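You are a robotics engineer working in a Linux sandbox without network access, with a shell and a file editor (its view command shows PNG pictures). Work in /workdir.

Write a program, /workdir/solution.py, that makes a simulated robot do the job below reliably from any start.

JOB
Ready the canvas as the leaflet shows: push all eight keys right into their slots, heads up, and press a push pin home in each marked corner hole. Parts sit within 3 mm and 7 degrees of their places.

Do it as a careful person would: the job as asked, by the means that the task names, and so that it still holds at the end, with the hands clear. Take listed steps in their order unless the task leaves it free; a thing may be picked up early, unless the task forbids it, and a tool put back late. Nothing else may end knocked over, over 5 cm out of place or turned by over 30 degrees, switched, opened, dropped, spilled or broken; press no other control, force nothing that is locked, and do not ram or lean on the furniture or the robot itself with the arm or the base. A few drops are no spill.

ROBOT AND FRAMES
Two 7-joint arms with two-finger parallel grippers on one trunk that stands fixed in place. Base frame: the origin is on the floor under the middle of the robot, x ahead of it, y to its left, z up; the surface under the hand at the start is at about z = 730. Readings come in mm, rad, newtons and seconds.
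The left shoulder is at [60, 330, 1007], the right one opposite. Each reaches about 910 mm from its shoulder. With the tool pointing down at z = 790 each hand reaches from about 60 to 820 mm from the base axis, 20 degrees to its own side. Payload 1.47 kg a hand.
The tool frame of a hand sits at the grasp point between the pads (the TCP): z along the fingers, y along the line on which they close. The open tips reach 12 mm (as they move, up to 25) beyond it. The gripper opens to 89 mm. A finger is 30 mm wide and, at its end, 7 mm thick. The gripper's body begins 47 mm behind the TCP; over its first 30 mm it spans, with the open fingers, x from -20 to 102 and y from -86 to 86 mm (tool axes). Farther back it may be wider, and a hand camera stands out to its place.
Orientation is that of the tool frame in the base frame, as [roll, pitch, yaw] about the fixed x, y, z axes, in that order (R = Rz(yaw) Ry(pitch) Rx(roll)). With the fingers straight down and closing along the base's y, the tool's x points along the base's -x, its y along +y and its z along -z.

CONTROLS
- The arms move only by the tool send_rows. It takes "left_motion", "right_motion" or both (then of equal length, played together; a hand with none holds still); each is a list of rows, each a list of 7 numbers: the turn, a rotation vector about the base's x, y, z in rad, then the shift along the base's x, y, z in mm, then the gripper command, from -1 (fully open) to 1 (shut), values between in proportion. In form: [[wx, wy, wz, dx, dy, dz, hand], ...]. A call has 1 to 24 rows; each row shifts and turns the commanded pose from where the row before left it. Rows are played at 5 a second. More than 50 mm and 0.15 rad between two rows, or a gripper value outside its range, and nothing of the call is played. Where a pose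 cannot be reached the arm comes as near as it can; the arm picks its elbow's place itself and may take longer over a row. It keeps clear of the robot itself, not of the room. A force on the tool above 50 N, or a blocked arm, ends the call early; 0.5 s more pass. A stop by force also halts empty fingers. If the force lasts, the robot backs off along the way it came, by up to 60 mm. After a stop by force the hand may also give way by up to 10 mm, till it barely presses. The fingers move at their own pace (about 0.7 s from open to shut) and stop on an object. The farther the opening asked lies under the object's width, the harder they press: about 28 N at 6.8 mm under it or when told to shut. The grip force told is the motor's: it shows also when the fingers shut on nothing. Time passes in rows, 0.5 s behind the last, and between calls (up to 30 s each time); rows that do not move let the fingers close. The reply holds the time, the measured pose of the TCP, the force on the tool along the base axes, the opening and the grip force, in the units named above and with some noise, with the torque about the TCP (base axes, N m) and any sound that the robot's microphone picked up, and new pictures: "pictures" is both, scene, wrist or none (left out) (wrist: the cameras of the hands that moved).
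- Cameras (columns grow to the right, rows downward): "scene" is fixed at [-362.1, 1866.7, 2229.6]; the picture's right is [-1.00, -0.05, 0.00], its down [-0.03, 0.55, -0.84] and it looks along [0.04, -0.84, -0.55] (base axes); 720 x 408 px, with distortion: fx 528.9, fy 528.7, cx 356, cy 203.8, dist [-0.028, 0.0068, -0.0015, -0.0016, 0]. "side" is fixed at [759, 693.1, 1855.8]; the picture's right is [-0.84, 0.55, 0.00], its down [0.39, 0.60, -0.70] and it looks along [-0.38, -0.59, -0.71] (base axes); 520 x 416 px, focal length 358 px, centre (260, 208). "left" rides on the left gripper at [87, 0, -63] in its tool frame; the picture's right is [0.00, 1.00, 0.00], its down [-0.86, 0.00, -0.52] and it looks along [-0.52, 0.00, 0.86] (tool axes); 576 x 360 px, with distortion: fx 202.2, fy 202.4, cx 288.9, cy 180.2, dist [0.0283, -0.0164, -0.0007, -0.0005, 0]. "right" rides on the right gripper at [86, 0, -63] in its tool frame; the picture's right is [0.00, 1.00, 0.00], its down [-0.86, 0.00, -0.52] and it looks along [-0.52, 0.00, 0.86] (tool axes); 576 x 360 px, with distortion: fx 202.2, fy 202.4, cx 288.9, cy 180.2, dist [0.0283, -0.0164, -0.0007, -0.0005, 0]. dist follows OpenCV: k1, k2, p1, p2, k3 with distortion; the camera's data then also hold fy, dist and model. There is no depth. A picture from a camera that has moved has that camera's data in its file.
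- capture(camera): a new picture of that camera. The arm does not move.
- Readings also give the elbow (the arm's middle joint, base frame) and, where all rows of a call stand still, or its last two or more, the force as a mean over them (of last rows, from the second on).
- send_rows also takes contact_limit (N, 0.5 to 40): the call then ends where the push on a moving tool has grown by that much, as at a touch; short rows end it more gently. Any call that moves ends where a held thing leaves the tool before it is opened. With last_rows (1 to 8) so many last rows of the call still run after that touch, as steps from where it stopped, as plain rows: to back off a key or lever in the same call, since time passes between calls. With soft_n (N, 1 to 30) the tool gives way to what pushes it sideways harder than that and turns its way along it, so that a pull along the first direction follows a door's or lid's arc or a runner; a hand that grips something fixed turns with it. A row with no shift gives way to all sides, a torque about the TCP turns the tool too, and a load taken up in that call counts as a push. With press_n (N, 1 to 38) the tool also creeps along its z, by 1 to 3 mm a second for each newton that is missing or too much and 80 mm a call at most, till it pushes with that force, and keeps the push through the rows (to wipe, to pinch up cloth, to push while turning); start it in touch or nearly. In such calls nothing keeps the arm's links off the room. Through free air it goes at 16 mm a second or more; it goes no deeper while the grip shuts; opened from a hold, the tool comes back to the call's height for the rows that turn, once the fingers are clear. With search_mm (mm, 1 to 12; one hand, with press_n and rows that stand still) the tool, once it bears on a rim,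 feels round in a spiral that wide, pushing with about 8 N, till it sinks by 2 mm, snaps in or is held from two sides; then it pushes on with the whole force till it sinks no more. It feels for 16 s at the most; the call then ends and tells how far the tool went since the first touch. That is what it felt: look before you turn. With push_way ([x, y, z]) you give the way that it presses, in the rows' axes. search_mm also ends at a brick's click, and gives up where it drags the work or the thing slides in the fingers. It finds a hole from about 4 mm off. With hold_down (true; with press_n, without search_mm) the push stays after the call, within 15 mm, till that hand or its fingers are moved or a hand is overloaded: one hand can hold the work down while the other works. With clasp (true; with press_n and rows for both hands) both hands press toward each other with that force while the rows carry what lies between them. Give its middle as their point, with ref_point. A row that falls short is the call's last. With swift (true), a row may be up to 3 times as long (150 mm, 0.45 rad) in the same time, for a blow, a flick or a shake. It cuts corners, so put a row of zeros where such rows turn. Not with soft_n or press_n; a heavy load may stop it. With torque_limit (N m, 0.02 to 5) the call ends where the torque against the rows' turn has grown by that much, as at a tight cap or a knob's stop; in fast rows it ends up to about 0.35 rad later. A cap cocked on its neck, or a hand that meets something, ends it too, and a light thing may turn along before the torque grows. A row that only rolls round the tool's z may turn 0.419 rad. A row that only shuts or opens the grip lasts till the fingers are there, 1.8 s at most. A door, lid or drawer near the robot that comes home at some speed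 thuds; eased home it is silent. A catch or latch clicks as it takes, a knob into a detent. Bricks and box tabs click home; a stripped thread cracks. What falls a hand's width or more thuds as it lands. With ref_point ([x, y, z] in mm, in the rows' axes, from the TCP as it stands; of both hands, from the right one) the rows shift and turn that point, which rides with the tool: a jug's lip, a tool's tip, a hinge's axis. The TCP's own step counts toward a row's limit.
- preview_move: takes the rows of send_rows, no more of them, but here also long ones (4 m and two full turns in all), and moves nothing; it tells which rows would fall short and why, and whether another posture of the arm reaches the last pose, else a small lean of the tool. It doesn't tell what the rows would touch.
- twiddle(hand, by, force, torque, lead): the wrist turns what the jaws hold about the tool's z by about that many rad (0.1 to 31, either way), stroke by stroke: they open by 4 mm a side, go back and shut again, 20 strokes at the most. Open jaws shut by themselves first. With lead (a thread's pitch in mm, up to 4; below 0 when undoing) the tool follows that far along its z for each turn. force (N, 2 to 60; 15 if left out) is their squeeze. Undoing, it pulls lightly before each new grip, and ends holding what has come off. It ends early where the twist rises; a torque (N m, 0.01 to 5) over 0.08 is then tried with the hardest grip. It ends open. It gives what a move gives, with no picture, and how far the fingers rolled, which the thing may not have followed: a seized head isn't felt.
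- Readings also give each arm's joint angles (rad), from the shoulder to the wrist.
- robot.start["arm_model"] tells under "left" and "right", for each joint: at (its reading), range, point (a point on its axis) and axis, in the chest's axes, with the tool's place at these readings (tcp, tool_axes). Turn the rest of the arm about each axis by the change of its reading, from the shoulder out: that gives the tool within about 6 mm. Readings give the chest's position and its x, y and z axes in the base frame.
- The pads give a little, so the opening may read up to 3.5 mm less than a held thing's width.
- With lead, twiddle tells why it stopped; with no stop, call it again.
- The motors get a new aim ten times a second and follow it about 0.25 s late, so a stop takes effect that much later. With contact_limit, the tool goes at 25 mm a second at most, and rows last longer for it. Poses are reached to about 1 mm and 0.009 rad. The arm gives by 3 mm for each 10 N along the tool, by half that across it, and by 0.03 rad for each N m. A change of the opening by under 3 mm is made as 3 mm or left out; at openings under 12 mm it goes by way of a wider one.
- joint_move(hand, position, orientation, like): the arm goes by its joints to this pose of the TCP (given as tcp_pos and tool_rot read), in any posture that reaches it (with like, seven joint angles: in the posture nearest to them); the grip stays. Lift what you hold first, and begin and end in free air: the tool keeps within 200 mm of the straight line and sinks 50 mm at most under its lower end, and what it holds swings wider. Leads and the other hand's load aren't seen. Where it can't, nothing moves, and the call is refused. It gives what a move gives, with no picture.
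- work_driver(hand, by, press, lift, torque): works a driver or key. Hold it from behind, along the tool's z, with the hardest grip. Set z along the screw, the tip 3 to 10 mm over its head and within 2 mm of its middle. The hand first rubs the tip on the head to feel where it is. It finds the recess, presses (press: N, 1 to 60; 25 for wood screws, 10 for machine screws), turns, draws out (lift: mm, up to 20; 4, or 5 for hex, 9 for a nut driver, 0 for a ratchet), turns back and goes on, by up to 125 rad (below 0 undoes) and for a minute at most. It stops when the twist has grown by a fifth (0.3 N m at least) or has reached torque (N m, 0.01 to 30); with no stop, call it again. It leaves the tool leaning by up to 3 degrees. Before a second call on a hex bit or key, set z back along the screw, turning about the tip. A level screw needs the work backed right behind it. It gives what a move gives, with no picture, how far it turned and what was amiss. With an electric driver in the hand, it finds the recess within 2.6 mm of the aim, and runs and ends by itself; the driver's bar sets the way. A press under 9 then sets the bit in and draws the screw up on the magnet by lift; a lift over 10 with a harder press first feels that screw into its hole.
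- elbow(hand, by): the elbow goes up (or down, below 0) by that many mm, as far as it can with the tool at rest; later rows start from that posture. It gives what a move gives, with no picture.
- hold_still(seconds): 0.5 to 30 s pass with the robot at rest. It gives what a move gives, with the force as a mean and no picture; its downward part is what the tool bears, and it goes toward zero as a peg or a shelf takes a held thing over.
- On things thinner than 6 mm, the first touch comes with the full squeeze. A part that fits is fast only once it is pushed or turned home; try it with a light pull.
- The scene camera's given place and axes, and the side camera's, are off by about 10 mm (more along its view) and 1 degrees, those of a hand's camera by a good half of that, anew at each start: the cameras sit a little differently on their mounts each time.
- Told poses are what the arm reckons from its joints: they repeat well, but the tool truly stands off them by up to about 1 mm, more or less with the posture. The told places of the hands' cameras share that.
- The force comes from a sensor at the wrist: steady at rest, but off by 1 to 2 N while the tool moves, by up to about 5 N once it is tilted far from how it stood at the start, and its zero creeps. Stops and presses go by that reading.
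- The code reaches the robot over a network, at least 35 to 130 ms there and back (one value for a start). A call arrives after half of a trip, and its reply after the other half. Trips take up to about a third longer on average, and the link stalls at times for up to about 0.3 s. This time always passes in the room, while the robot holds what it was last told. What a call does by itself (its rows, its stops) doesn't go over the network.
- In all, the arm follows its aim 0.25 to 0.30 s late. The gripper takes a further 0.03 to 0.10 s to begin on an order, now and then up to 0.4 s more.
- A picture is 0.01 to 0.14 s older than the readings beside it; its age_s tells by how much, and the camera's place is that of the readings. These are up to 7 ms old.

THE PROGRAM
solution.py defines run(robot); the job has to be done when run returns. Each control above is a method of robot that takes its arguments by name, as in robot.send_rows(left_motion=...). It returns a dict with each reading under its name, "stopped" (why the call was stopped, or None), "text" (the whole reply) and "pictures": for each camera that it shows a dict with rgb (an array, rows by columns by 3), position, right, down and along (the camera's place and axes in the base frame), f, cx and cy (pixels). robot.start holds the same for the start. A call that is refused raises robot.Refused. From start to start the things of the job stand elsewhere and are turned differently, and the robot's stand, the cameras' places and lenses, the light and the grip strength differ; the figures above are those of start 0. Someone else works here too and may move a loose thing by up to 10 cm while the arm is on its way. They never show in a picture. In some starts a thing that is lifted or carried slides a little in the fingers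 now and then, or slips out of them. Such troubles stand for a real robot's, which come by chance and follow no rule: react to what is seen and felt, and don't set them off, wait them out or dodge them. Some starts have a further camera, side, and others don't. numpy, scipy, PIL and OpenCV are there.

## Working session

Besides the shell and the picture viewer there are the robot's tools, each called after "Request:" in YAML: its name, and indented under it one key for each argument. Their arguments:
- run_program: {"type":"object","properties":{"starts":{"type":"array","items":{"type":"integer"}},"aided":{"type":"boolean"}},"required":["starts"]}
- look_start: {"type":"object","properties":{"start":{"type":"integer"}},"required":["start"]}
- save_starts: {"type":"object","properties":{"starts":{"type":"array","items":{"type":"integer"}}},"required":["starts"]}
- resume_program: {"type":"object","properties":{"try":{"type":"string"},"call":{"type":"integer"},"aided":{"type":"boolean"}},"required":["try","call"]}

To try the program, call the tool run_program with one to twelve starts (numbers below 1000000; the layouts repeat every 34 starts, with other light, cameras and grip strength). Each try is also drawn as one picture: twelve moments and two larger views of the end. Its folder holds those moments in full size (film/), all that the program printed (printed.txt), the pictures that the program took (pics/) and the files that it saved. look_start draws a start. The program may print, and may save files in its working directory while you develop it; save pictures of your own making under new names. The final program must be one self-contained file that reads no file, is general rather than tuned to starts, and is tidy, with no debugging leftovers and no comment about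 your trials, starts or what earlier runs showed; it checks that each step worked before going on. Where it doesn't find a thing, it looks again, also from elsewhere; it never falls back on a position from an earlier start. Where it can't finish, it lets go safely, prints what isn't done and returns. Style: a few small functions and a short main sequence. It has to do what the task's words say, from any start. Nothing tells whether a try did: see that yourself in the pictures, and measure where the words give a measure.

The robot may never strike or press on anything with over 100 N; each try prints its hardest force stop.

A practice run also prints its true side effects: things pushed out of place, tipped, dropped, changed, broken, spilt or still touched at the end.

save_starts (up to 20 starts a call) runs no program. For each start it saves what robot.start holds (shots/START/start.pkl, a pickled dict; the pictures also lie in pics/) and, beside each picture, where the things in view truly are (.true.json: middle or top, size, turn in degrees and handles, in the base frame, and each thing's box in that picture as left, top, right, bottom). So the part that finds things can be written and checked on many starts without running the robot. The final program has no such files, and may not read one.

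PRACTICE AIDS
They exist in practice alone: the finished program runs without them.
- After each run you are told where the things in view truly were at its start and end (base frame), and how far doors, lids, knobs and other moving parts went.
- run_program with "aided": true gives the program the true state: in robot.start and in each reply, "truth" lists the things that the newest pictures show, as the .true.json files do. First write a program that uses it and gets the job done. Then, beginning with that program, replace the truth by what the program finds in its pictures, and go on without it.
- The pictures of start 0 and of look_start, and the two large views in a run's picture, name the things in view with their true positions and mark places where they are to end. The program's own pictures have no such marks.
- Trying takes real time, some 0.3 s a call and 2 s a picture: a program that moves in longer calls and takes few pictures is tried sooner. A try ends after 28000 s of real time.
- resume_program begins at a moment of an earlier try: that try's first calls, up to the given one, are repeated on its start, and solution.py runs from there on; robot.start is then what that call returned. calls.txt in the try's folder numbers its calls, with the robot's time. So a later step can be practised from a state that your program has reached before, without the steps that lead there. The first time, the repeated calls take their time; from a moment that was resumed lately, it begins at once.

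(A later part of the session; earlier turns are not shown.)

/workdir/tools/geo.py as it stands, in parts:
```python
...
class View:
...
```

View /workdir/view/a.png

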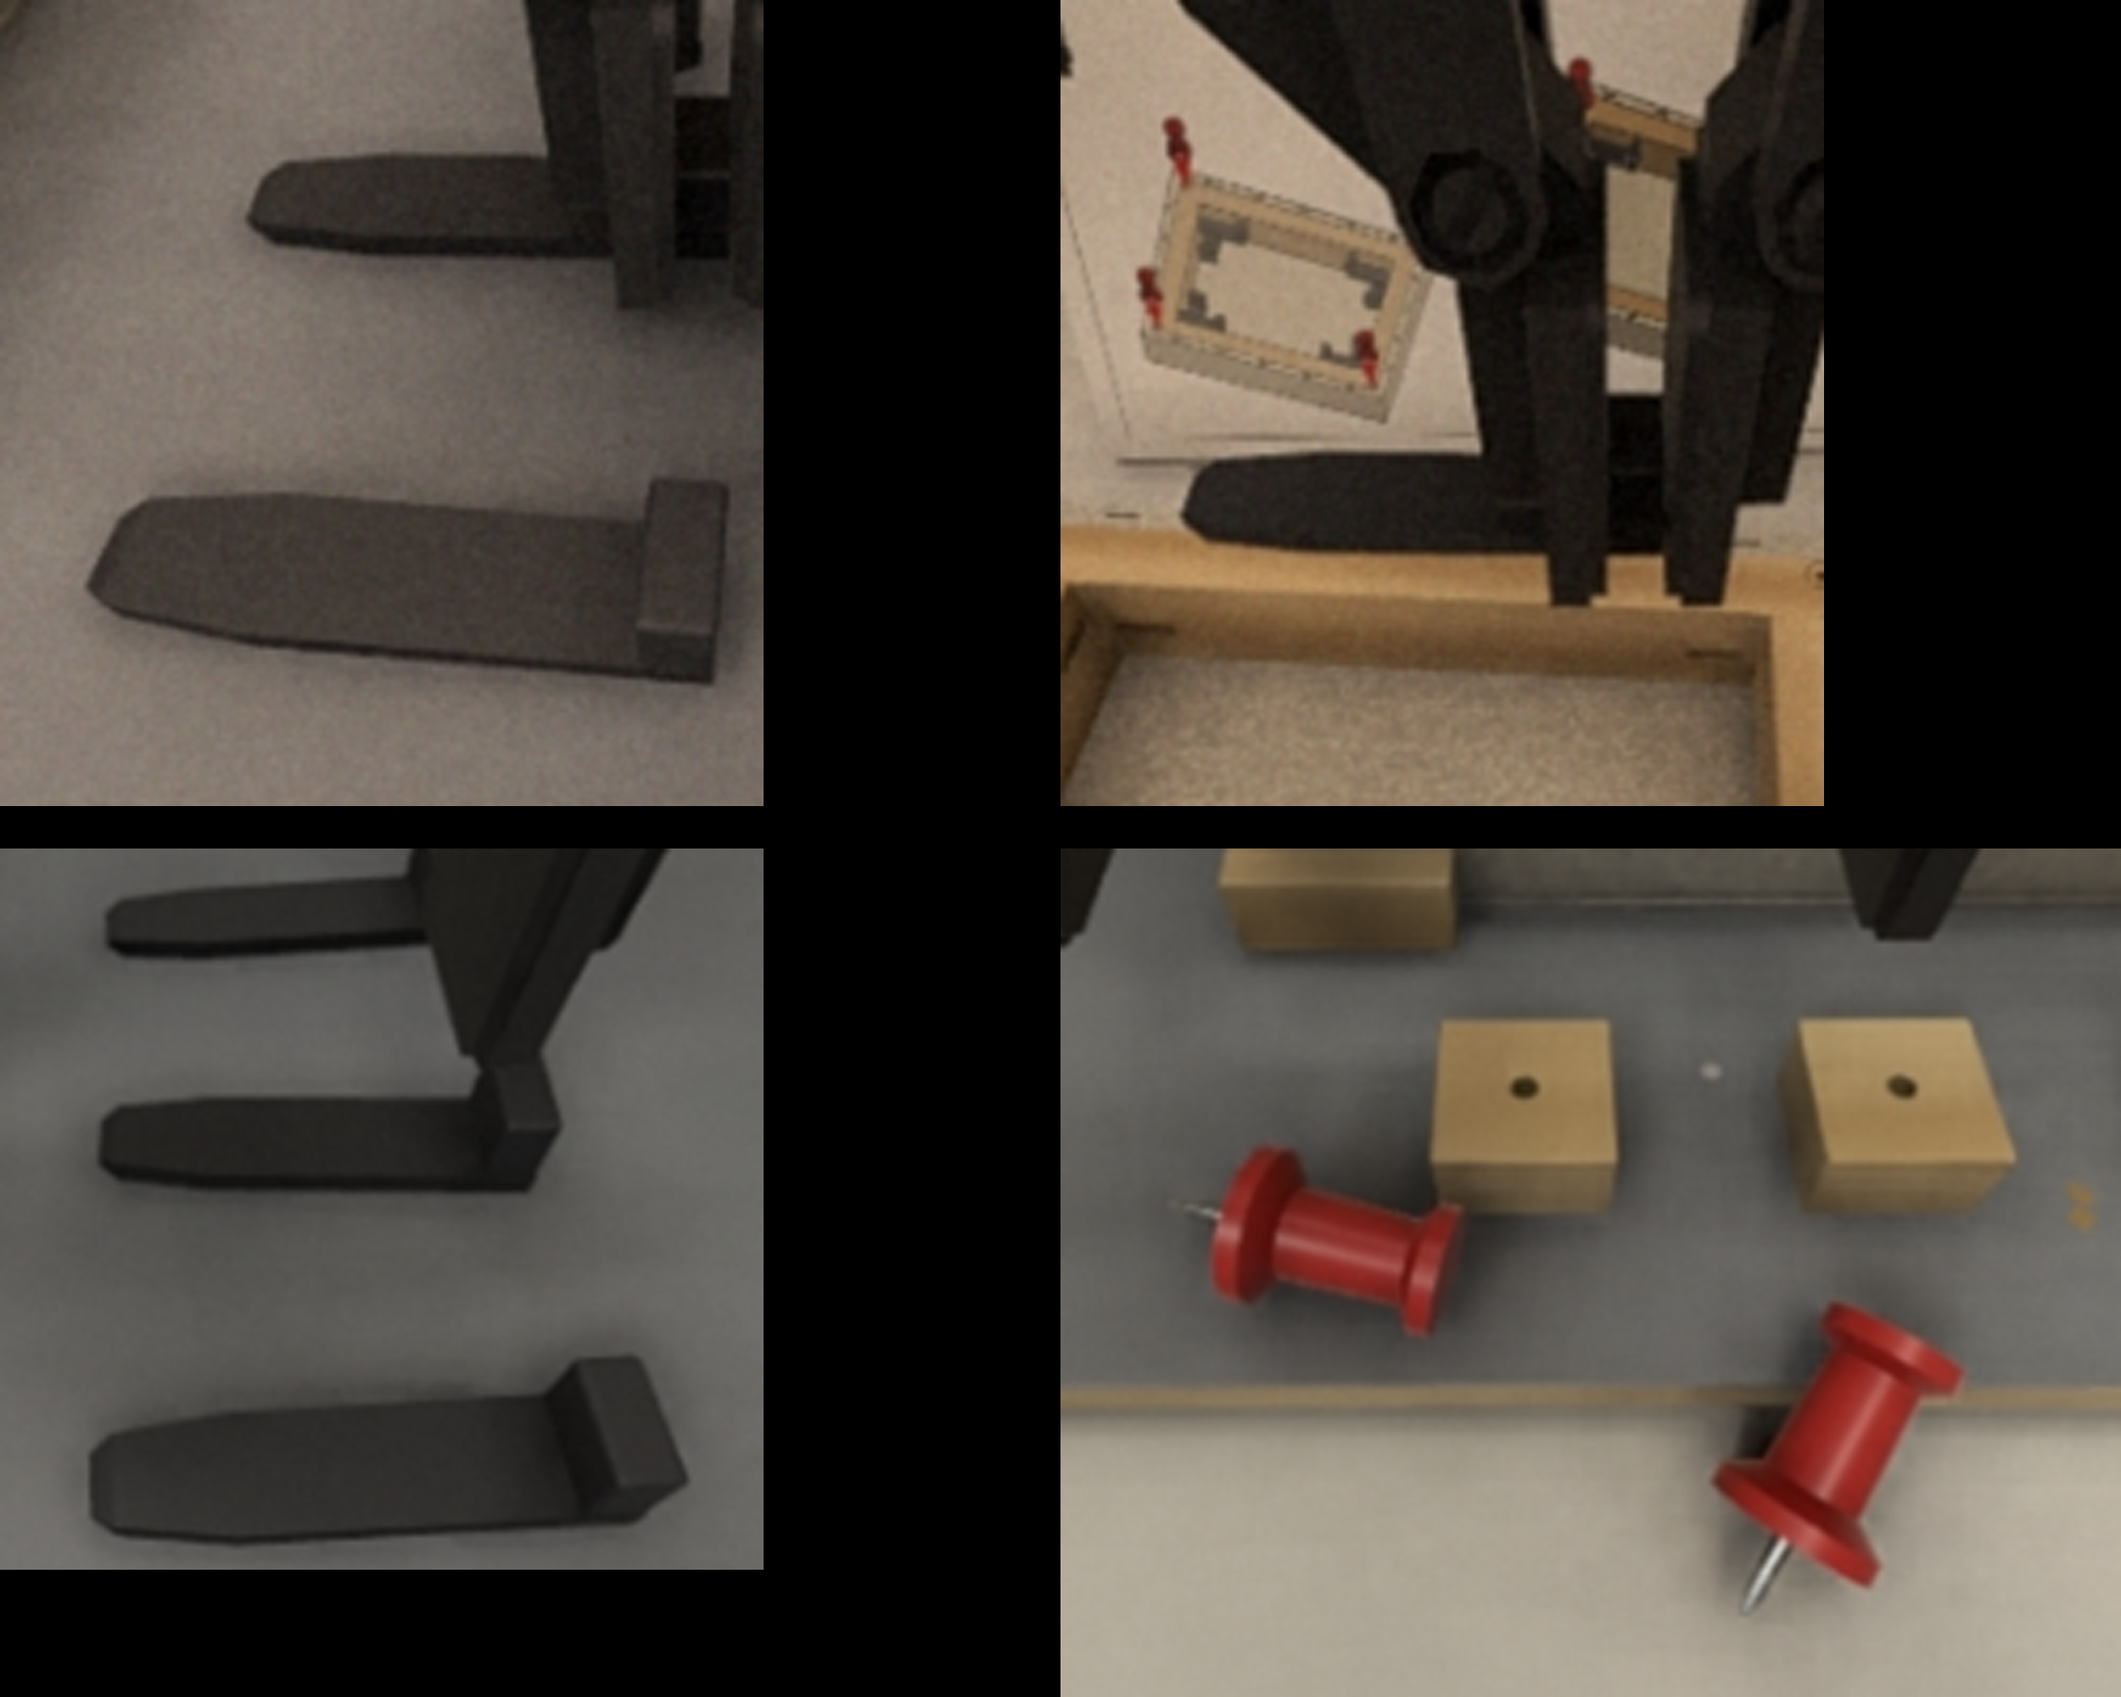

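View /workdir/view/b.png

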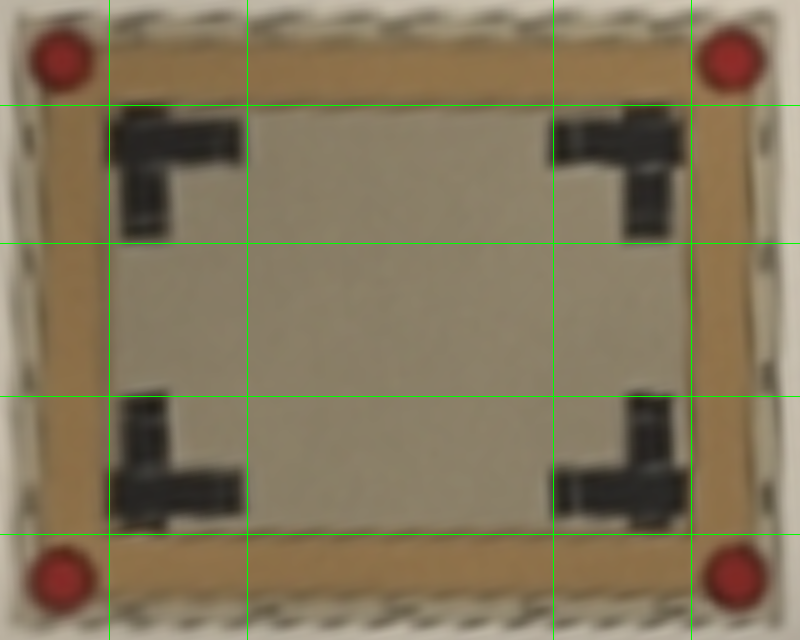

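```bash
cd /workdir; cat > tools/m4.py <<'E'
from geo import *
np.set_printoptions(suppress=True,linewidth=170,precision=3)
for f in sorted(glob.glob('/workdir/runs/006_start20/*.pkl')):
    if 'front' in f or 'side' in f: continue
    d=pickle.load(open(f,'rb')); p=d['pic']; r=d['r']; h='right'
    R=Rot.from_euler('xyz',r[h+'_tool_rot']).as_matrix()
    print(f[-12:],R.T@(p['position']-r[h+'_tcp_pos']),R.T@p['along'],R.T@p['right'])
E
python3 tools/m4.py; python3 - <<'E'
import cv2,numpy as np
ims=[]
for s in range(0,34):
    a=cv2.imread(f'/workdir/shots/{s}/pics/000_right.png'); ims.append(cv2.resize(a[30:270,100:560],None,fx=.7,fy=.7,interpolation=cv2.INTER_AREA))
ims+=[ims[0]*0]*2
cv2.imwrite('/workdir/view/a.png',np.vstack([np.hstack(ims[i:i+6]) for i in range(0,36,6)]))
E
```

```text
0/closed.pkl [ 86.4    -0.398 -62.6  ] [-0.517 -0.002  0.856] [0.    1.    0.002]
/k_above.pkl [ 85.866   0.044 -62.929] [-0.517 -0.002  0.856] [0.001 1.    0.003]
t20/k_at.pkl [ 85.624  -0.154 -62.9  ] [-0.518 -0.002  0.856] [-0.001  1.     0.002]
0/k_grip.pkl [ 86.023  -0.304 -62.999] [-0.518 -0.001  0.856] [0.001 1.    0.002]
t20/k_up.pkl [ 86.129   0.093 -63.529] [-0.518 -0.002  0.855] [0.    1.    0.002]
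20/k_up2.pkl [ 86.323   0.136 -63.1  ] [-0.518 -0.001  0.855] [0.    1.    0.001]
/s_above.pkl [ 86.411  -0.282 -63.26 ] [-0.52   0.001  0.854] [-0.     1.    -0.001]
t20/s_at.pkl [ 86.254   0.08  -63.356] [-0.519  0.001  0.855] [-0.     1.    -0.001]
20/s_end.pkl [ 86.464   0.235 -63.021] [-0.518  0.     0.855] [-0.  1. -0.]
20/s_in2.pkl [ 86.253  -0.02  -63.055] [-0.519  0.     0.854] [-0.001  1.    -0.001]
20/s_in6.pkl [ 86.453   0.054 -63.055] [-0.52   0.001  0.854] [-0.     1.    -0.001]
20/s_out.pkl [ 86.373   0.18  -63.373] [-0.519  0.001  0.855] [-0.001  1.    -0.001]
```

View /workdir/view/a.png

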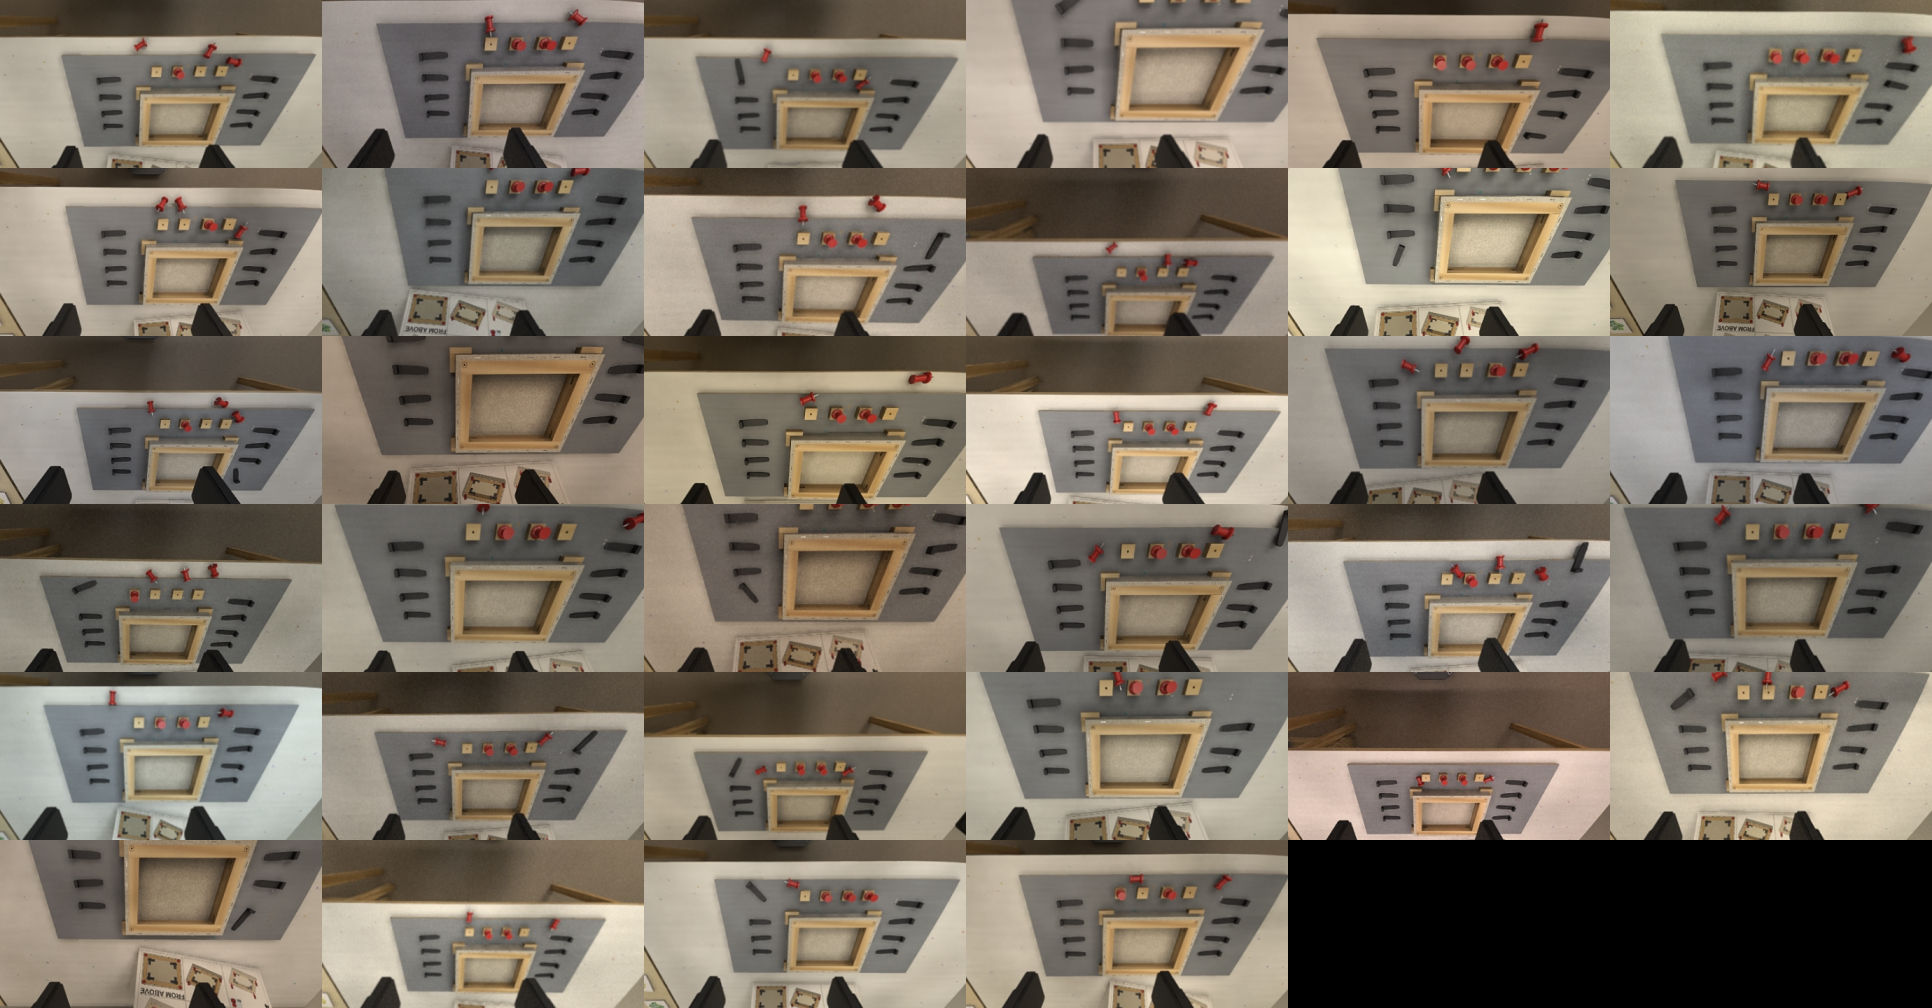

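```bash
cd /workdir; mkdir -p src; cat > src/10_geometry.py <<'E'
"""Key a stretched canvas and pin its corners, as its leaflet shows.

Lengths are in mm and poses are 4 x 4 matrices. Things are located by fitting models of
them to the edges in the hand cameras' pictures; grips are chosen on a height map.
"""
from collections import namedtuple
from itertools import product

import cv2
import numpy as np
from scipy.ndimage import gaussian_filter1d
from scipy.optimize import least_squares
from scipy.spatial.transform import Rotation

SIDES = (1, -1)


# ---------------------------------------------------------------- poses

def pose(rotation=np.eye(3), position=(0, 0, 0)):
    matrix = np.eye(4)
    matrix[:3, :3], matrix[:3, 3] = rotation, position
    return matrix


def shift(x=0.0, y=0.0, z=0.0):
    return pose(position=(x, y, z))


def turn(axis, degrees):
    return nudge(np.r_[np.radians(degrees) * np.eye(3)['xyz'.index(axis)], 0, 0, 0])


def nudge(change):
    """The pose given by a rotation vector and a shift."""
    return pose(cv2.Rodrigues(np.array(change[:3], float))[0], change[3:])


def inverse(at):
    return pose(at[:3, :3].T, -at[:3, :3].T @ at[:3, 3])


def carry(at, points):
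    return np.asarray(points, float) @ at[:3, :3].T + at[:3, 3]


def distance(a, b):
    return np.linalg.norm(a[:3, 3] - b[:3, 3])


def angle(a, b):
    """Degrees between two directions."""
    return np.degrees(np.arctan2(np.linalg.norm(np.cross(a, b)), np.dot(a, b)))


def heading(direction):
    return np.degrees(np.arctan2(direction[1], direction[0]))


def wrap(degrees):
    return (degrees + 180) % 360 - 180


def box(xs, ys, zs):
    return np.array(list(product(xs, ys, zs)), float)


def lathe(*rings):
    """Corners of a convex solid of revolution, from (radius, height) pairs."""
    around = np.arange(24) * np.pi / 12
    return np.array([(r * np.cos(a), r * np.sin(a), z) for r, z in rings for a in around])

E
cat > tools/fitshape.py <<'E'
exec(open('/workdir/src/10_geometry.py').read())
import pickle,glob,sys
np.set_printoptions(suppress=True,linewidth=170,precision=2)
MOUNT=pose(np.array([[0,1,0],[-.8556,0,-.5177],[-.5177,0,.8556]]).T,[86.25,0,-63.05])
class V:
    def __init__(s,f,cal):
        d=pickle.load(open(f,'rb')); p=s.p=d['pic']; s.r=d['r']; s.f=f
        s.told=pose(np.array([p['right'],p['down'],p['along']]).T,p['position']); s.cam=s.told@nudge(cal); s.tool=s.told@inverse(MOUNT)
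        rgb=p['rgb'].astype(np.float32); s.lum=rgb.mean(2)
        s.ch={'dark':-s.lum,'red':100*(rgb[...,0]-rgb[...,1])/(rgb[...,0]+rgb[...,1]+20)}
    def project(s,P):
        q=carry(inverse(s.cam),P); x=q[...,0]/q[...,2]; y=q[...,1]/q[...,2]; k1,k2,p1,p2,k3=s.p['dist']
        r=x*x+y*y; g=1+r*(k1+r*(k2+r*k3))
        return np.stack([s.p['f']*(x*g+2*p1*x*y+p2*(r+2*x*x))+s.p['cx'], s.p['fy']*(y*g+p1*(r+2*y*y)+2*p2*x*y)+s.p['cy']],-1)
def outline(v,pieces,T,step=1.5):
    H=[]
    for k,P in enumerate(pieces):
        q=v.project(carry(T,P)); i=cv2.convexHull(q.astype(np.float32),returnPoints=False)[:,0]; e=np.roll(q[i],-1,0)-q[i]; L=np.linalg.norm(e,axis=1)+1e-9
        H.append((i,q[i],np.c_[e[:,1],-e[:,0]]/L[:,None],L))
    out=[]
    for k,(i,q,n,L) in enumerate(H):
        c=np.r_[0,L.cumsum()]; s=np.arange(step/2,c[-1],step); j=np.searchsorted(c,s)-1; t=(s-c[j])/L[j]; j2=(j+1)%len(i)
        p=q[j]*(1-t[:,None])+q[j2]*t[:,None]; ok=np.ones(len(s),bool)
        for m,(i2,q2,n2,_) in enumerate(H):
            if m!=k: ok&=(((p+1.2*n[j])[:,None]-q2)*n2).sum(2).max(1)>0.6
        out+=[(k,i[a],i[b],tt,*pp,*nn) for a,b,tt,pp,nn in zip(j[ok],j2[ok],t[ok],p[ok],n[j][ok])]
    return np.array(out)
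def search(img,p,n,span,least):
    s=np.arange(-span-1.5,span+1.51,.25); t=n[:,::-1]*[1,-1]
    pr=np.mean([cv2.remap(img,*[(p[:,None,a]+k*t[:,None,a]+s*n[:,None,a]).astype(np.float32) for a in (0,1)],cv2.INTER_CUBIC) for k in (-.6,0,.6)],0)
    g=-gaussian_filter1d(pr,2,axis=1,order=1)*4
    j=(g*np.exp(-.5*(s/span)**2))[:,6:-6].argmax(1)+6; i=np.arange(len(j))
    for _ in range(3): j=np.clip(j+np.sign(g[i,j+1]-g[i,j])*(g[i,j+1]>g[i,j])-(g[i,j-1]>g[i,j]),1,len(s)-2).astype(int)
    a,b,c=g[i,j-1],g[i,j],g[i,j+1]; off=s[j]+.125*(a-c)/(a+c-2*b-1e-9)
    return p+off[:,None]*n,(b>least)&(b>=a)&(b>=c)&(abs(off)<span)&(p[:,0]>4)&(p[:,0]<572)&(p[:,1]>4)&(p[:,1]<356)
def fit(items,shape,g0,gs,ch,least,spans=(4,2.5,1.5,1.2),ps=(.05,.05,.05,3,3,3),keep=None,save=None):
    # items: (view,T); each gets own pose change
    z=np.r_[g0,np.zeros(6*len(items))]; ng=len(g0)
    for span in spans:
        obs=[]
        for k,(v,T) in enumerate(items):
            o=outline(v,shape(z[:ng],v),T@nudge(z[ng+6*k:ng+6*k+6])); q,ok=search(v.ch[ch],o[:,4:6],o[:,6:8],span,least)
            if keep: ok&=keep(v,o,shape(z[:ng],v))
            obs.append((o[ok],q[ok]))
        def res(z):
            r=[]
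            for k,((v,T),(o,q)) in enumerate(zip(items,obs)):
                S=shape(z[:ng],v); off=np.r_[0,np.cumsum([len(x) for x in S])][o[:,0].astype(int)]; A=np.vstack(S)
                P=A[off+o[:,1].astype(int)]*(1-o[:,3:4])+A[off+o[:,2].astype(int)]*o[:,3:4]
                r.append(((v.project(carry(T@nudge(z[ng+6*k:ng+6*k+6]),P))-q)*o[:,6:8]).sum(1))
            return np.concatenate(r+[(z[:ng]-g0)/gs*.3,(z[ng:].reshape(-1,6)/ps*.3).ravel()])
        z=least_squares(res,z,loss='soft_l1',f_scale=.25,x_scale='jac',max_nfev=12).x
    e=res(z); print('n',len(e),'med',np.median(abs(e)),'shape',z[:ng]); print(np.c_[np.degrees(z[ng:].reshape(-1,6)[:,:3]),z[ng:].reshape(-1,6)[:,3:]])
    if save:
        ims=[]
        for k,((v,T),(o,q)) in enumerate(zip(items,obs)):
            o=outline(v,shape(z[:ng],v),T@nudge(z[ng+6*k:ng+6*k+6])); c=np.median(q,0); sc=save
            M=np.array([[sc,0,200-sc*c[0]],[0,sc,150-sc*c[1]]]); im=cv2.warpAffine(v.p['rgb'],M,(400,300),flags=cv2.INTER_CUBIC)
            for p in o[:,4:6]: cv2.circle(im,tuple((M@np.r_[p,1]).round().astype(int)),1,(0,255,0),-1)
            ims.append(im[...,::-1])
        ims+=[ims[0]*0]*(-len(ims)%4); cv2.imwrite('/workdir/view/a.png',np.vstack([np.hstack(ims[i:i+4]) for i in range(0,len(ims),4)]))
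    return z
CAL20=np.r_[np.radians([.02,-.37,-.09]),3.32,-3.03,5.05]
def key(g,v=None):
    t,x1,x2,w2,w3,c,H,hl,W=g
    blade=np.vstack([box([-4,x1],[-W,W],[0,t]),box([x2],[-w2,w2],[0,t]),box([62],[-w3,w3],[c,t-c])])
    return [blade,box([-4,-4+hl],[-W,W],[0,H])]
if __name__=='__main__':
    R='/workdir/runs/006_start20/'; Q='/workdir/runs/005_start20/'
    K=lambda x,y,a: shift(x,y,741)@turn('z',a)@shift(-29)
    items=[(V(R+'k_at.pkl',CAL20),K(404.4,-193,88)),(V(R+'k_grip.pkl',CAL20),K(404.4,-193,88)),(V(R+'k_above.pkl',CAL20),K(404.4,-193,88)),(V(R+'k_above.pkl',CAL20),K(461,-193,93)),(V(R+'closed.pkl',CAL20),K(520,-196,34)),
       (V(R+'k_up.pkl',CAL20),K(404.4,-193,88)),(V(Q+'r14.pkl',CAL20),K(351,233,-94)),(V(Q+'r12.pkl',CAL20),K(520,-196,34)),(V(Q+'r09.pkl',CAL20),K(461,-193,93)),(V(Q+'r04.pkl',CAL20),K(404.4,-193,88)),(V(Q+'r04.pkl',CAL20),K(351,-193,93))]
    items.pop(6)
    fit(items,key,np.array([3.5,46,59,6.2,4.5,1,14.5,8,8]),np.array([1,5,2,1,1,.5,1,1,1]),'dark',4,ps=(.002,.002,.05,2,2,.4),save=3)
E
python3 tools/fitshape.py
```

```text
n 1727 med 0.09932608443507862 shape [ 4.17 44.48 58.92  6.02  3.93  1.34 13.96  7.9   7.97]
[[-0.04  0.23 -0.04  0.01 -1.33 -0.18]
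 [ 0.    0.32 -0.05 -0.07 -0.63 -0.01]
 [-0.02  0.24  0.04 -0.43 -1.01 -0.11]
 [ 0.02  0.    0.06 -0.32 -1.24 -0.84]
 [ 0.03  0.38  0.26  0.49 -0.06 -0.45]
 [ 0.03  0.2   0.09 -0.37 -1.1   0.4 ]
 [ 0.01  0.1   0.03 -0.77 -0.54 -1.24]
 [-0.01  0.08 -0.13 -0.93  0.15 -0.42]
 [-0.01  0.2   0.06 -1.56 -0.73 -0.71]
 [ 0.    0.    0.    0.    0.    0.  ]]
numpy/_core/fromnumeric.py:3860: RuntimeWarning: Mean of empty slice.
  return _methods._mean(a, axis=axis, dtype=dtype,
numpy/_core/_methods.py:136: RuntimeWarning: invalid value encountered in divide
  ret = um.true_divide(
/workdir/tools/fitshape.py:59: RuntimeWarning: invalid value encountered in cast
  for p in o[:,4:6]: cv2.circle(im,tuple((M@np.r_[p,1]).round().astype(int)),1,(0,255,0),-1)
Traceback (most recent call last):
  File "/workdir/tools/fitshape.py", line 74, in <module>
    fit(items,key,np.array([3.5,46,59,6.2,4.5,1,14.5,8,8]),np.array([1,5,2,1,1,.5,1,1,1]),'dark',4,ps=(.002,.002,.05,2,2,.4),save=3)
    ~~~^^^^^^^^^^^^^^^^^^^^^^^^^^^^^^^^^^^^^^^^^^^^^^^^^^^^^^^^^^^^^^^^^^^^^^^^^^^^^^^^^^^^^^^^^^^^^^^^^^^^^^^^^^^^^^^^^^^^^^^^^^^^^
  File "/workdir/tools/fitshape.py", line 59, in fit
    for p in o[:,4:6]: cv2.circle(im,tuple((M@np.r_[p,1]).round().astype(int)),1,(0,255,0),-1)
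                       ~~~~~~~~~~^^^^^^^^^^^^^^^^^^^^^^^^^^^^^^^^^^^^^^^^^^^^^^^^^^^^^^^^^^^^^
cv2.error: OpenCV(4.12.0) :-1: error: (-5:Bad argument) in function 'circle'
> Overload resolution failed:
>  - Can't parse 'center'. Sequence item with index 0 has a wrong type
>  - Can't parse 'center'. Sequence item with index 0 has a wrong type
```

View /workdir/view/a.png

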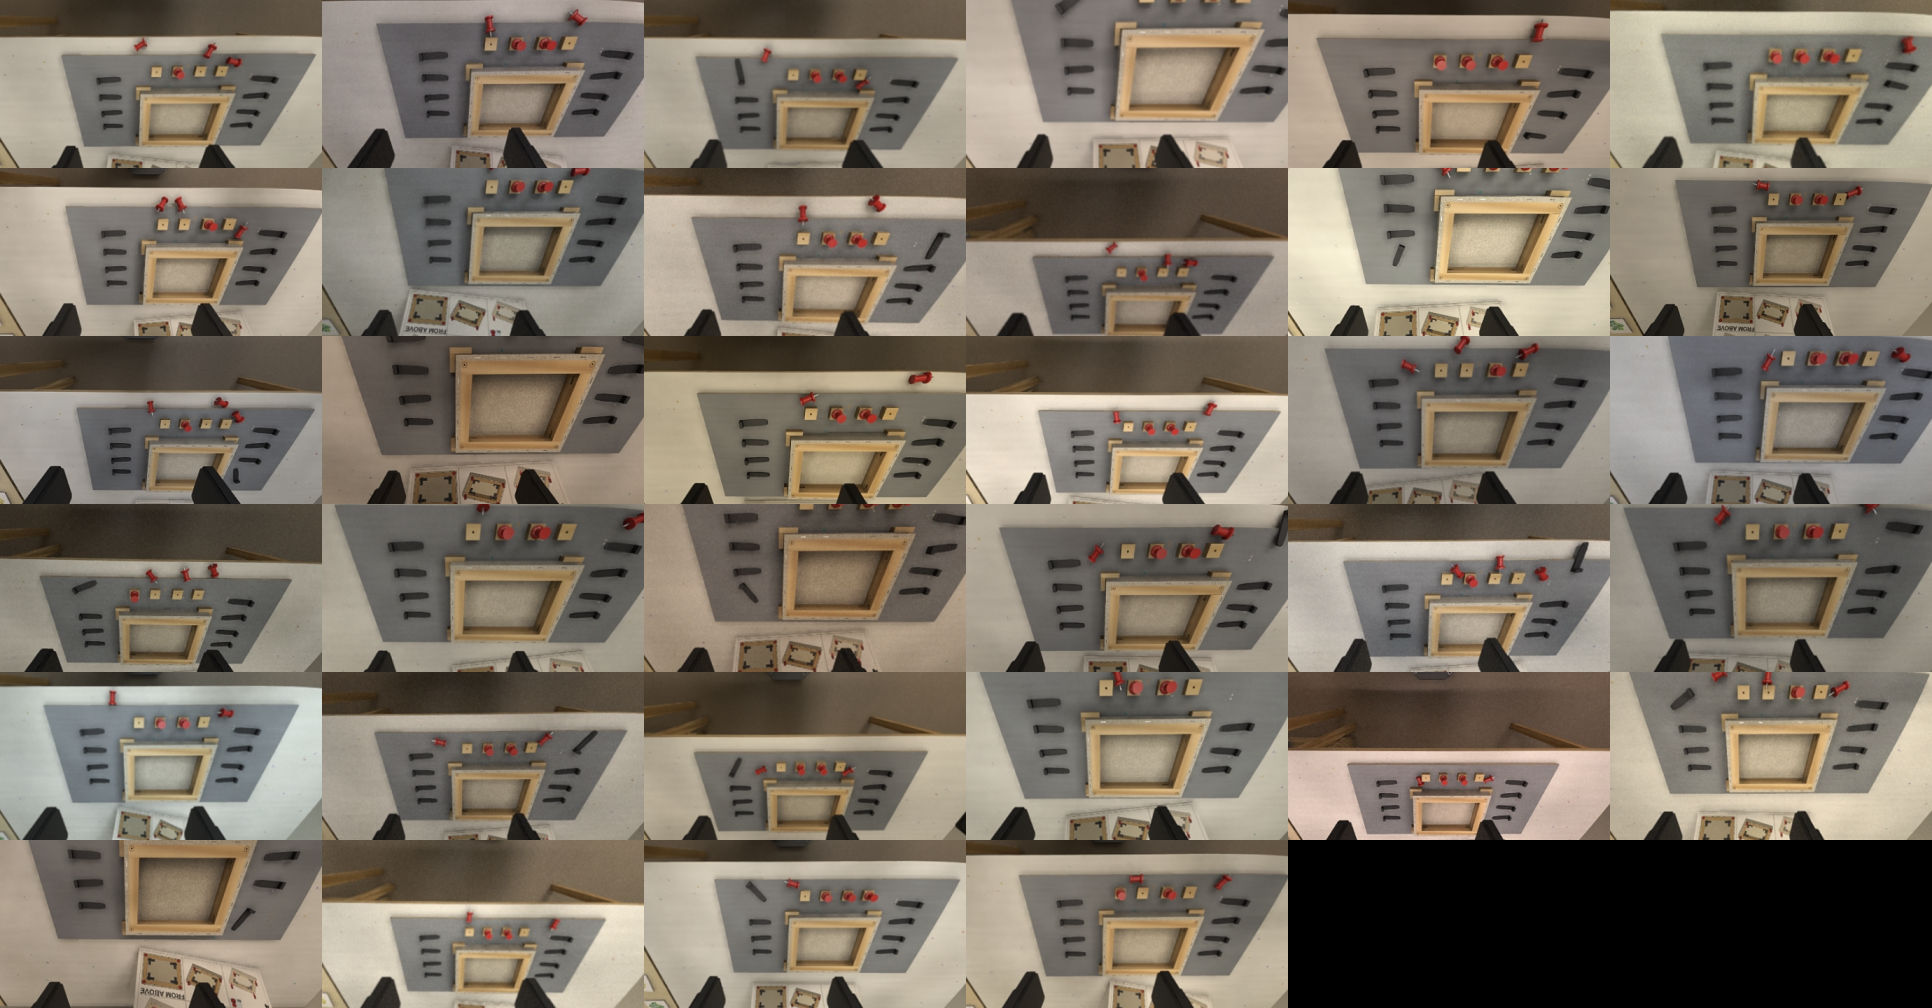

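```bash
cd /workdir; cat > tools/fitpin.py <<'E'
exec(open('/workdir/tools/fitshape.py').read().split("if __name__")[0])
def pin(g,v=None):
    a,b,rw,rw2,c,d,rc,H,rb=g
    return [lathe((11,0),(11,a),(rb,b)),lathe((rw,a),(rw2,d)),lathe((rw2,c),(rc,d),(rc,H))]
def P(c,yaw,tilt,head):
    return shift(*c)@turn('z',head)@turn('y',tilt)@shift(z=-7.5)
R='/workdir/runs/004_start0/'; Q='/workdir/runs/005_start20/'
import sys; sys.path.insert(0,'/workdir/tools'); import geo
vs=[geo.View(R+f'v{i}.pkl','right') for i in range(5)]
x,H,_,_=geo.ba(vs,np.array([[630+a*86.5,20+b*112,777.] for a in (1,-1) for b in (1,-1)]),fix=True)
v3,v4=V(R+'v3.pkl',x),V(R+'v4.pkl',x)
items=[(v4,P([453,135,751],0,86,-83)),(v4,P([423,67,743],0,69,-24)),(v3,P([423,67,743],0,69,-24)),(v3,P([408,-103,740],0,94,-36)),(v4,P([475,-10,764],0,0,0)),(v3,P([475,-10,764],0,0,0))]
items[0]=(v4,P([453,135,751],0,94,-103))
for f,y in (('r14',105),('r09',-10),('r12',50),('r07',50),('r17',50),('r02',50)): items.append((V(Q+f+'.pkl',CAL20),P([325,y,764],0,0,0)))
fit(items,pin,np.array([3,5,6,6,22,24,9.5,27,7]),np.array([2,2,1,1,2,2,1,2,2]),'red',4,ps=(.2,.2,.01,3,3,3),save=4,spans=(8,6,4,2.5,1.5,1.2))
E
python3 tools/fitpin.py
```

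```text
8 rms 0.3413110464358059 rot deg [0.12 0.25 0.32] t [-6.24 -4.06  2.33] score 0.7994872257113457
[[716.5 132.  777. ]
 [716.5 -92.  777. ]
 [543.5 132.  777. ]
 [543.5 -92.  777. ]]
n 1174 med 0.16261097626796733 shape [ 2.64  4.88  6.29  5.77 24.43 26.11  8.93 29.15  8.53]
[[  0.97   1.07  -0.     4.86   2.69  -3.17]
 [  9.29   0.13   0.23   4.03   1.28  -0.93]
 [  9.93  -2.18  -0.07   4.18   5.03  -3.52]
 [ 21.63   1.37  -0.14   4.04   0.5    2.29]
 [ -2.14  -1.22  -0.2    2.57  -3.32  -2.86]
 [ -0.09  -0.37  -0.12   1.42   0.08  -2.88]
 [ -0.34   1.69   0.1   -1.26   0.55  -0.5 ]
 [  5.97   9.24   0.04   0.23   0.5    1.48]
 [ -5.88 -51.25  -0.01  -3.23   0.51  -4.76]
 [  0.92  -0.64   0.14  -7.64  -5.81  -6.96]
 [ -0.55  -0.04   0.08  -7.39  10.33  -8.3 ]
 [  2.43   0.27  -0.07  -0.54   0.31   3.61]]
```

View /workdir/view/a.png

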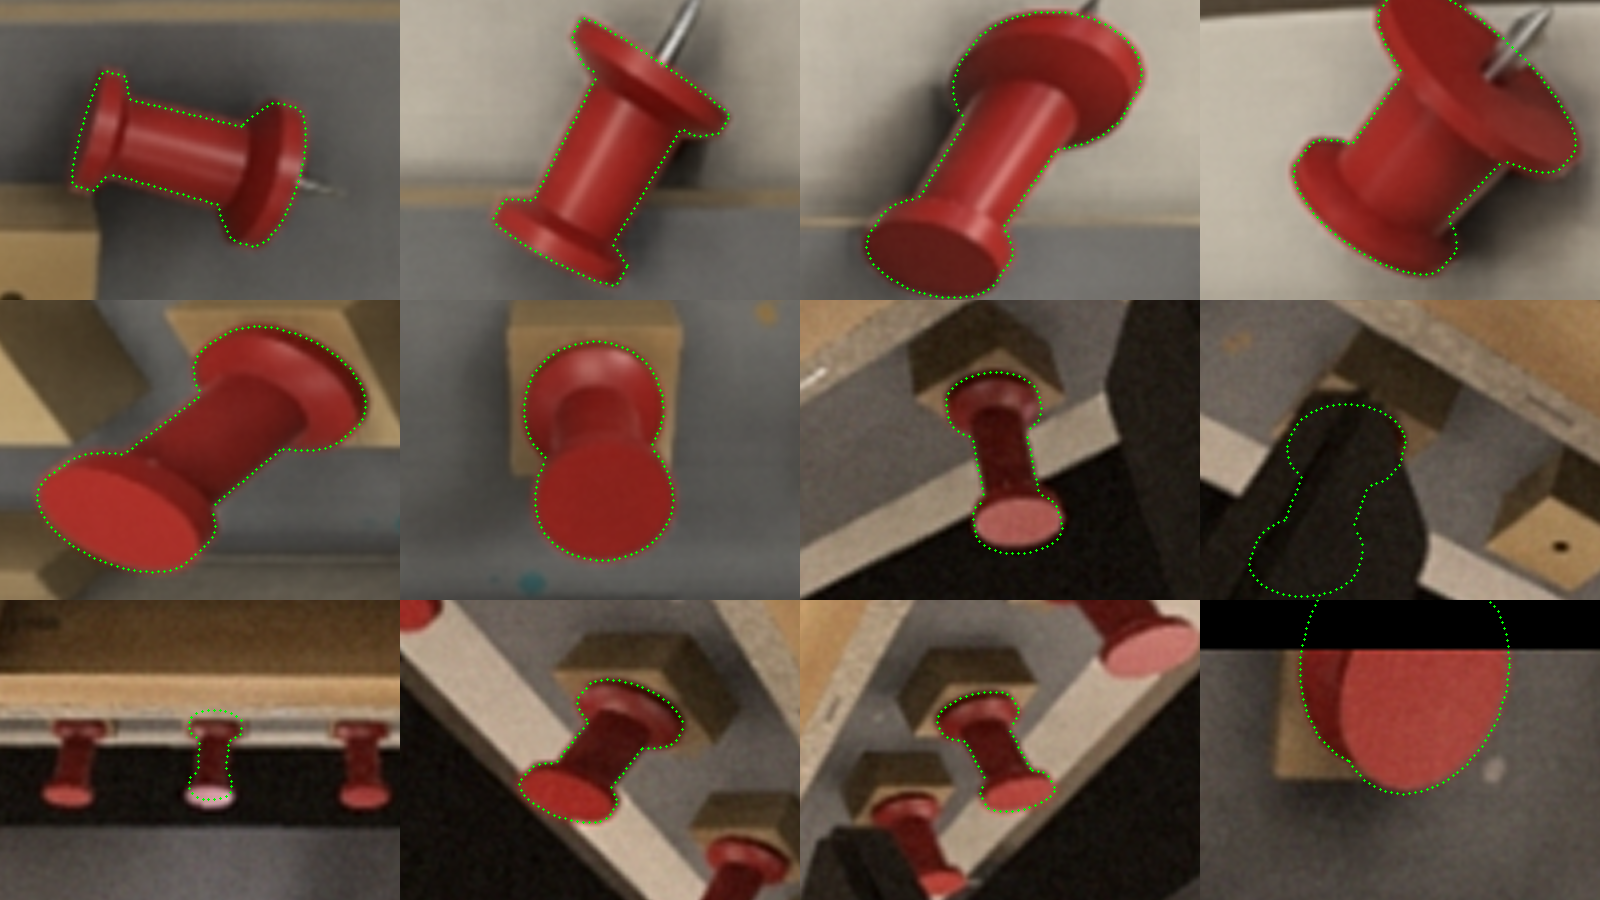

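```bash
cd /workdir; sed -i "s|'red':100\*(rgb\[...,0\]-rgb\[...,1\])/(rgb\[...,0\]+rgb\[...,1\]+20)|'red':rgb@np.float32([1,-1.8,.8])|" tools/fitshape.py
sed -i "s|(('r14',105),('r09',-10),('r12',50),('r07',50),('r17',50),('r02',50))|(('r14',105),('r07',50),('r17',50),('r07',105),('r03',-10),('r08',105))|; s|ps=(.2,.2,.01,3,3,3)|ps=(.2,.2,.01,1,1,1)|" tools/fitpin.py; python3 tools/fitpin.py
cat > tools/fitfinger.py <<'E'
exec(open('/workdir/tools/fitshape.py').read().split("if __name__")[0])
def fingers(g,v):
    pt,pw,pz,W,t0,t1,rz,rw,r0,r1,zt_open,gap=g
    w=v.w/2+gap; zt=(zt_open if v.w>80 else 25.2 if v.w<20 else 25.3); out=[]
    for s in (1,-1):
        m=np.array([1,s,1])
        out+=[(box([-pw,pw],[w,w+pt],[zt-pz,zt-34]))*m,
              np.vstack([box([-W,W],[w+pt,w+t0],[zt]),box([-W,W],[w+pt,w+t1],[zt-34])])*m,
              np.vstack([box([-rw,rw],[w+pt,w+r0],[zt-rz]),box([-rw,rw],[w+pt,w+r1],[zt-40])])*m]
    return out
def keep(v,o,S):
    z=np.array([S[int(k)][int(a),2]*(1-t)+S[int(k)][int(b),2]*t for k,a,b,t in o[:,:4]])
    return z>S[1][:,2].max()-24
R='/workdir/runs/006_start20/'; Q='/workdir/runs/005_start20/'
items=[]
for f,w in ((R+'closed',0),(R+'s_out',None),(R+'k_above',None),(Q+'r04',88.8),(Q+'r00',88.8),(Q+'r03',88.8),(Q+'r01',88.8),(Q+'r02',88.8)):
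    v=V(f+'.pkl',CAL20); v.w=v.r['right_width'] if w is None else w; items.append((v,v.tool)); print(v.w)
fit(items,fingers,np.array([2,14,1,15,7,10,10,7,12,14,12,0]),np.array([1,1,1,.02,1,3,5,4,4,4,1,.3]),'dark',3,ps=(.001,.001,.001,.3,.3,.3),save=1.6,spans=(5,4,2.5,1.5,1.2,1.2),keep=keep)
E
python3 tools/fitfinger.py
```

```text
8 rms 0.3413110464358059 rot deg [0.12 0.25 0.32] t [-6.24 -4.06  2.33] score 0.7994872257113457
[[716.5 132.  777. ]
 [716.5 -92.  777. ]
 [543.5 132.  777. ]
 [543.5 -92.  777. ]]
n 1341 med 0.17869747027509666 shape [ 2.11  5.32  6.42  5.82 23.38 25.67  8.91 28.1   7.86]
[[-0.84  4.84 -0.01  0.72  0.89 -1.99]
 [ 9.62  0.62 -0.04 -0.16  2.18 -0.54]
 [10.6  -3.23 -0.11  0.92  2.47 -0.65]
 [22.66  2.97 -0.23 -0.87  3.49  0.94]
 [-2.58 -1.58  0.29  0.93 -0.88 -0.59]
 [-0.12 -0.65 -0.06  0.79 -0.01 -0.62]
 [ 2.14  2.63  0.   -3.67  2.34 -1.77]
 [ 0.43 -0.6  -0.09 -6.31 -4.89 -4.74]
 [-0.9  -0.01  0.03 -2.91  4.45 -3.59]
 [-0.26  0.73 -0.01 -4.55 -1.88 -2.92]
 [-0.66  1.61  0.05 -1.06 -1.82 -2.89]
 [ 0.4   2.19  0.   -5.26  1.48 -4.91]]
0
20.0
24.0
88.8
88.8
88.8
88.8
88.8
n 2579 med 0.09901843635223218 shape [-0.1  15.51 -1.46 15.29  6.28  7.43  8.94  7.15 13.46 13.71  9.51 -0.02]
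[[ 0.    0.    0.   -2.46 -0.12  0.1 ]
 [-0.03  0.01  0.04  2.16  0.03 -3.69]
 [ 0.01  0.02  0.18  1.87  0.04 -3.47]
 [-0.02 -0.01 -0.01  1.42  0.05 -0.03]
 [-0.03  0.   -0.02  1.43  0.05 -0.05]
 [-0.02  0.    0.    1.39  0.02  0.  ]
 [-0.04 -0.   -0.02  1.42  0.03  0.01]
 [-0.08 -0.01 -0.05  1.41  0.01 -0.02]]
```

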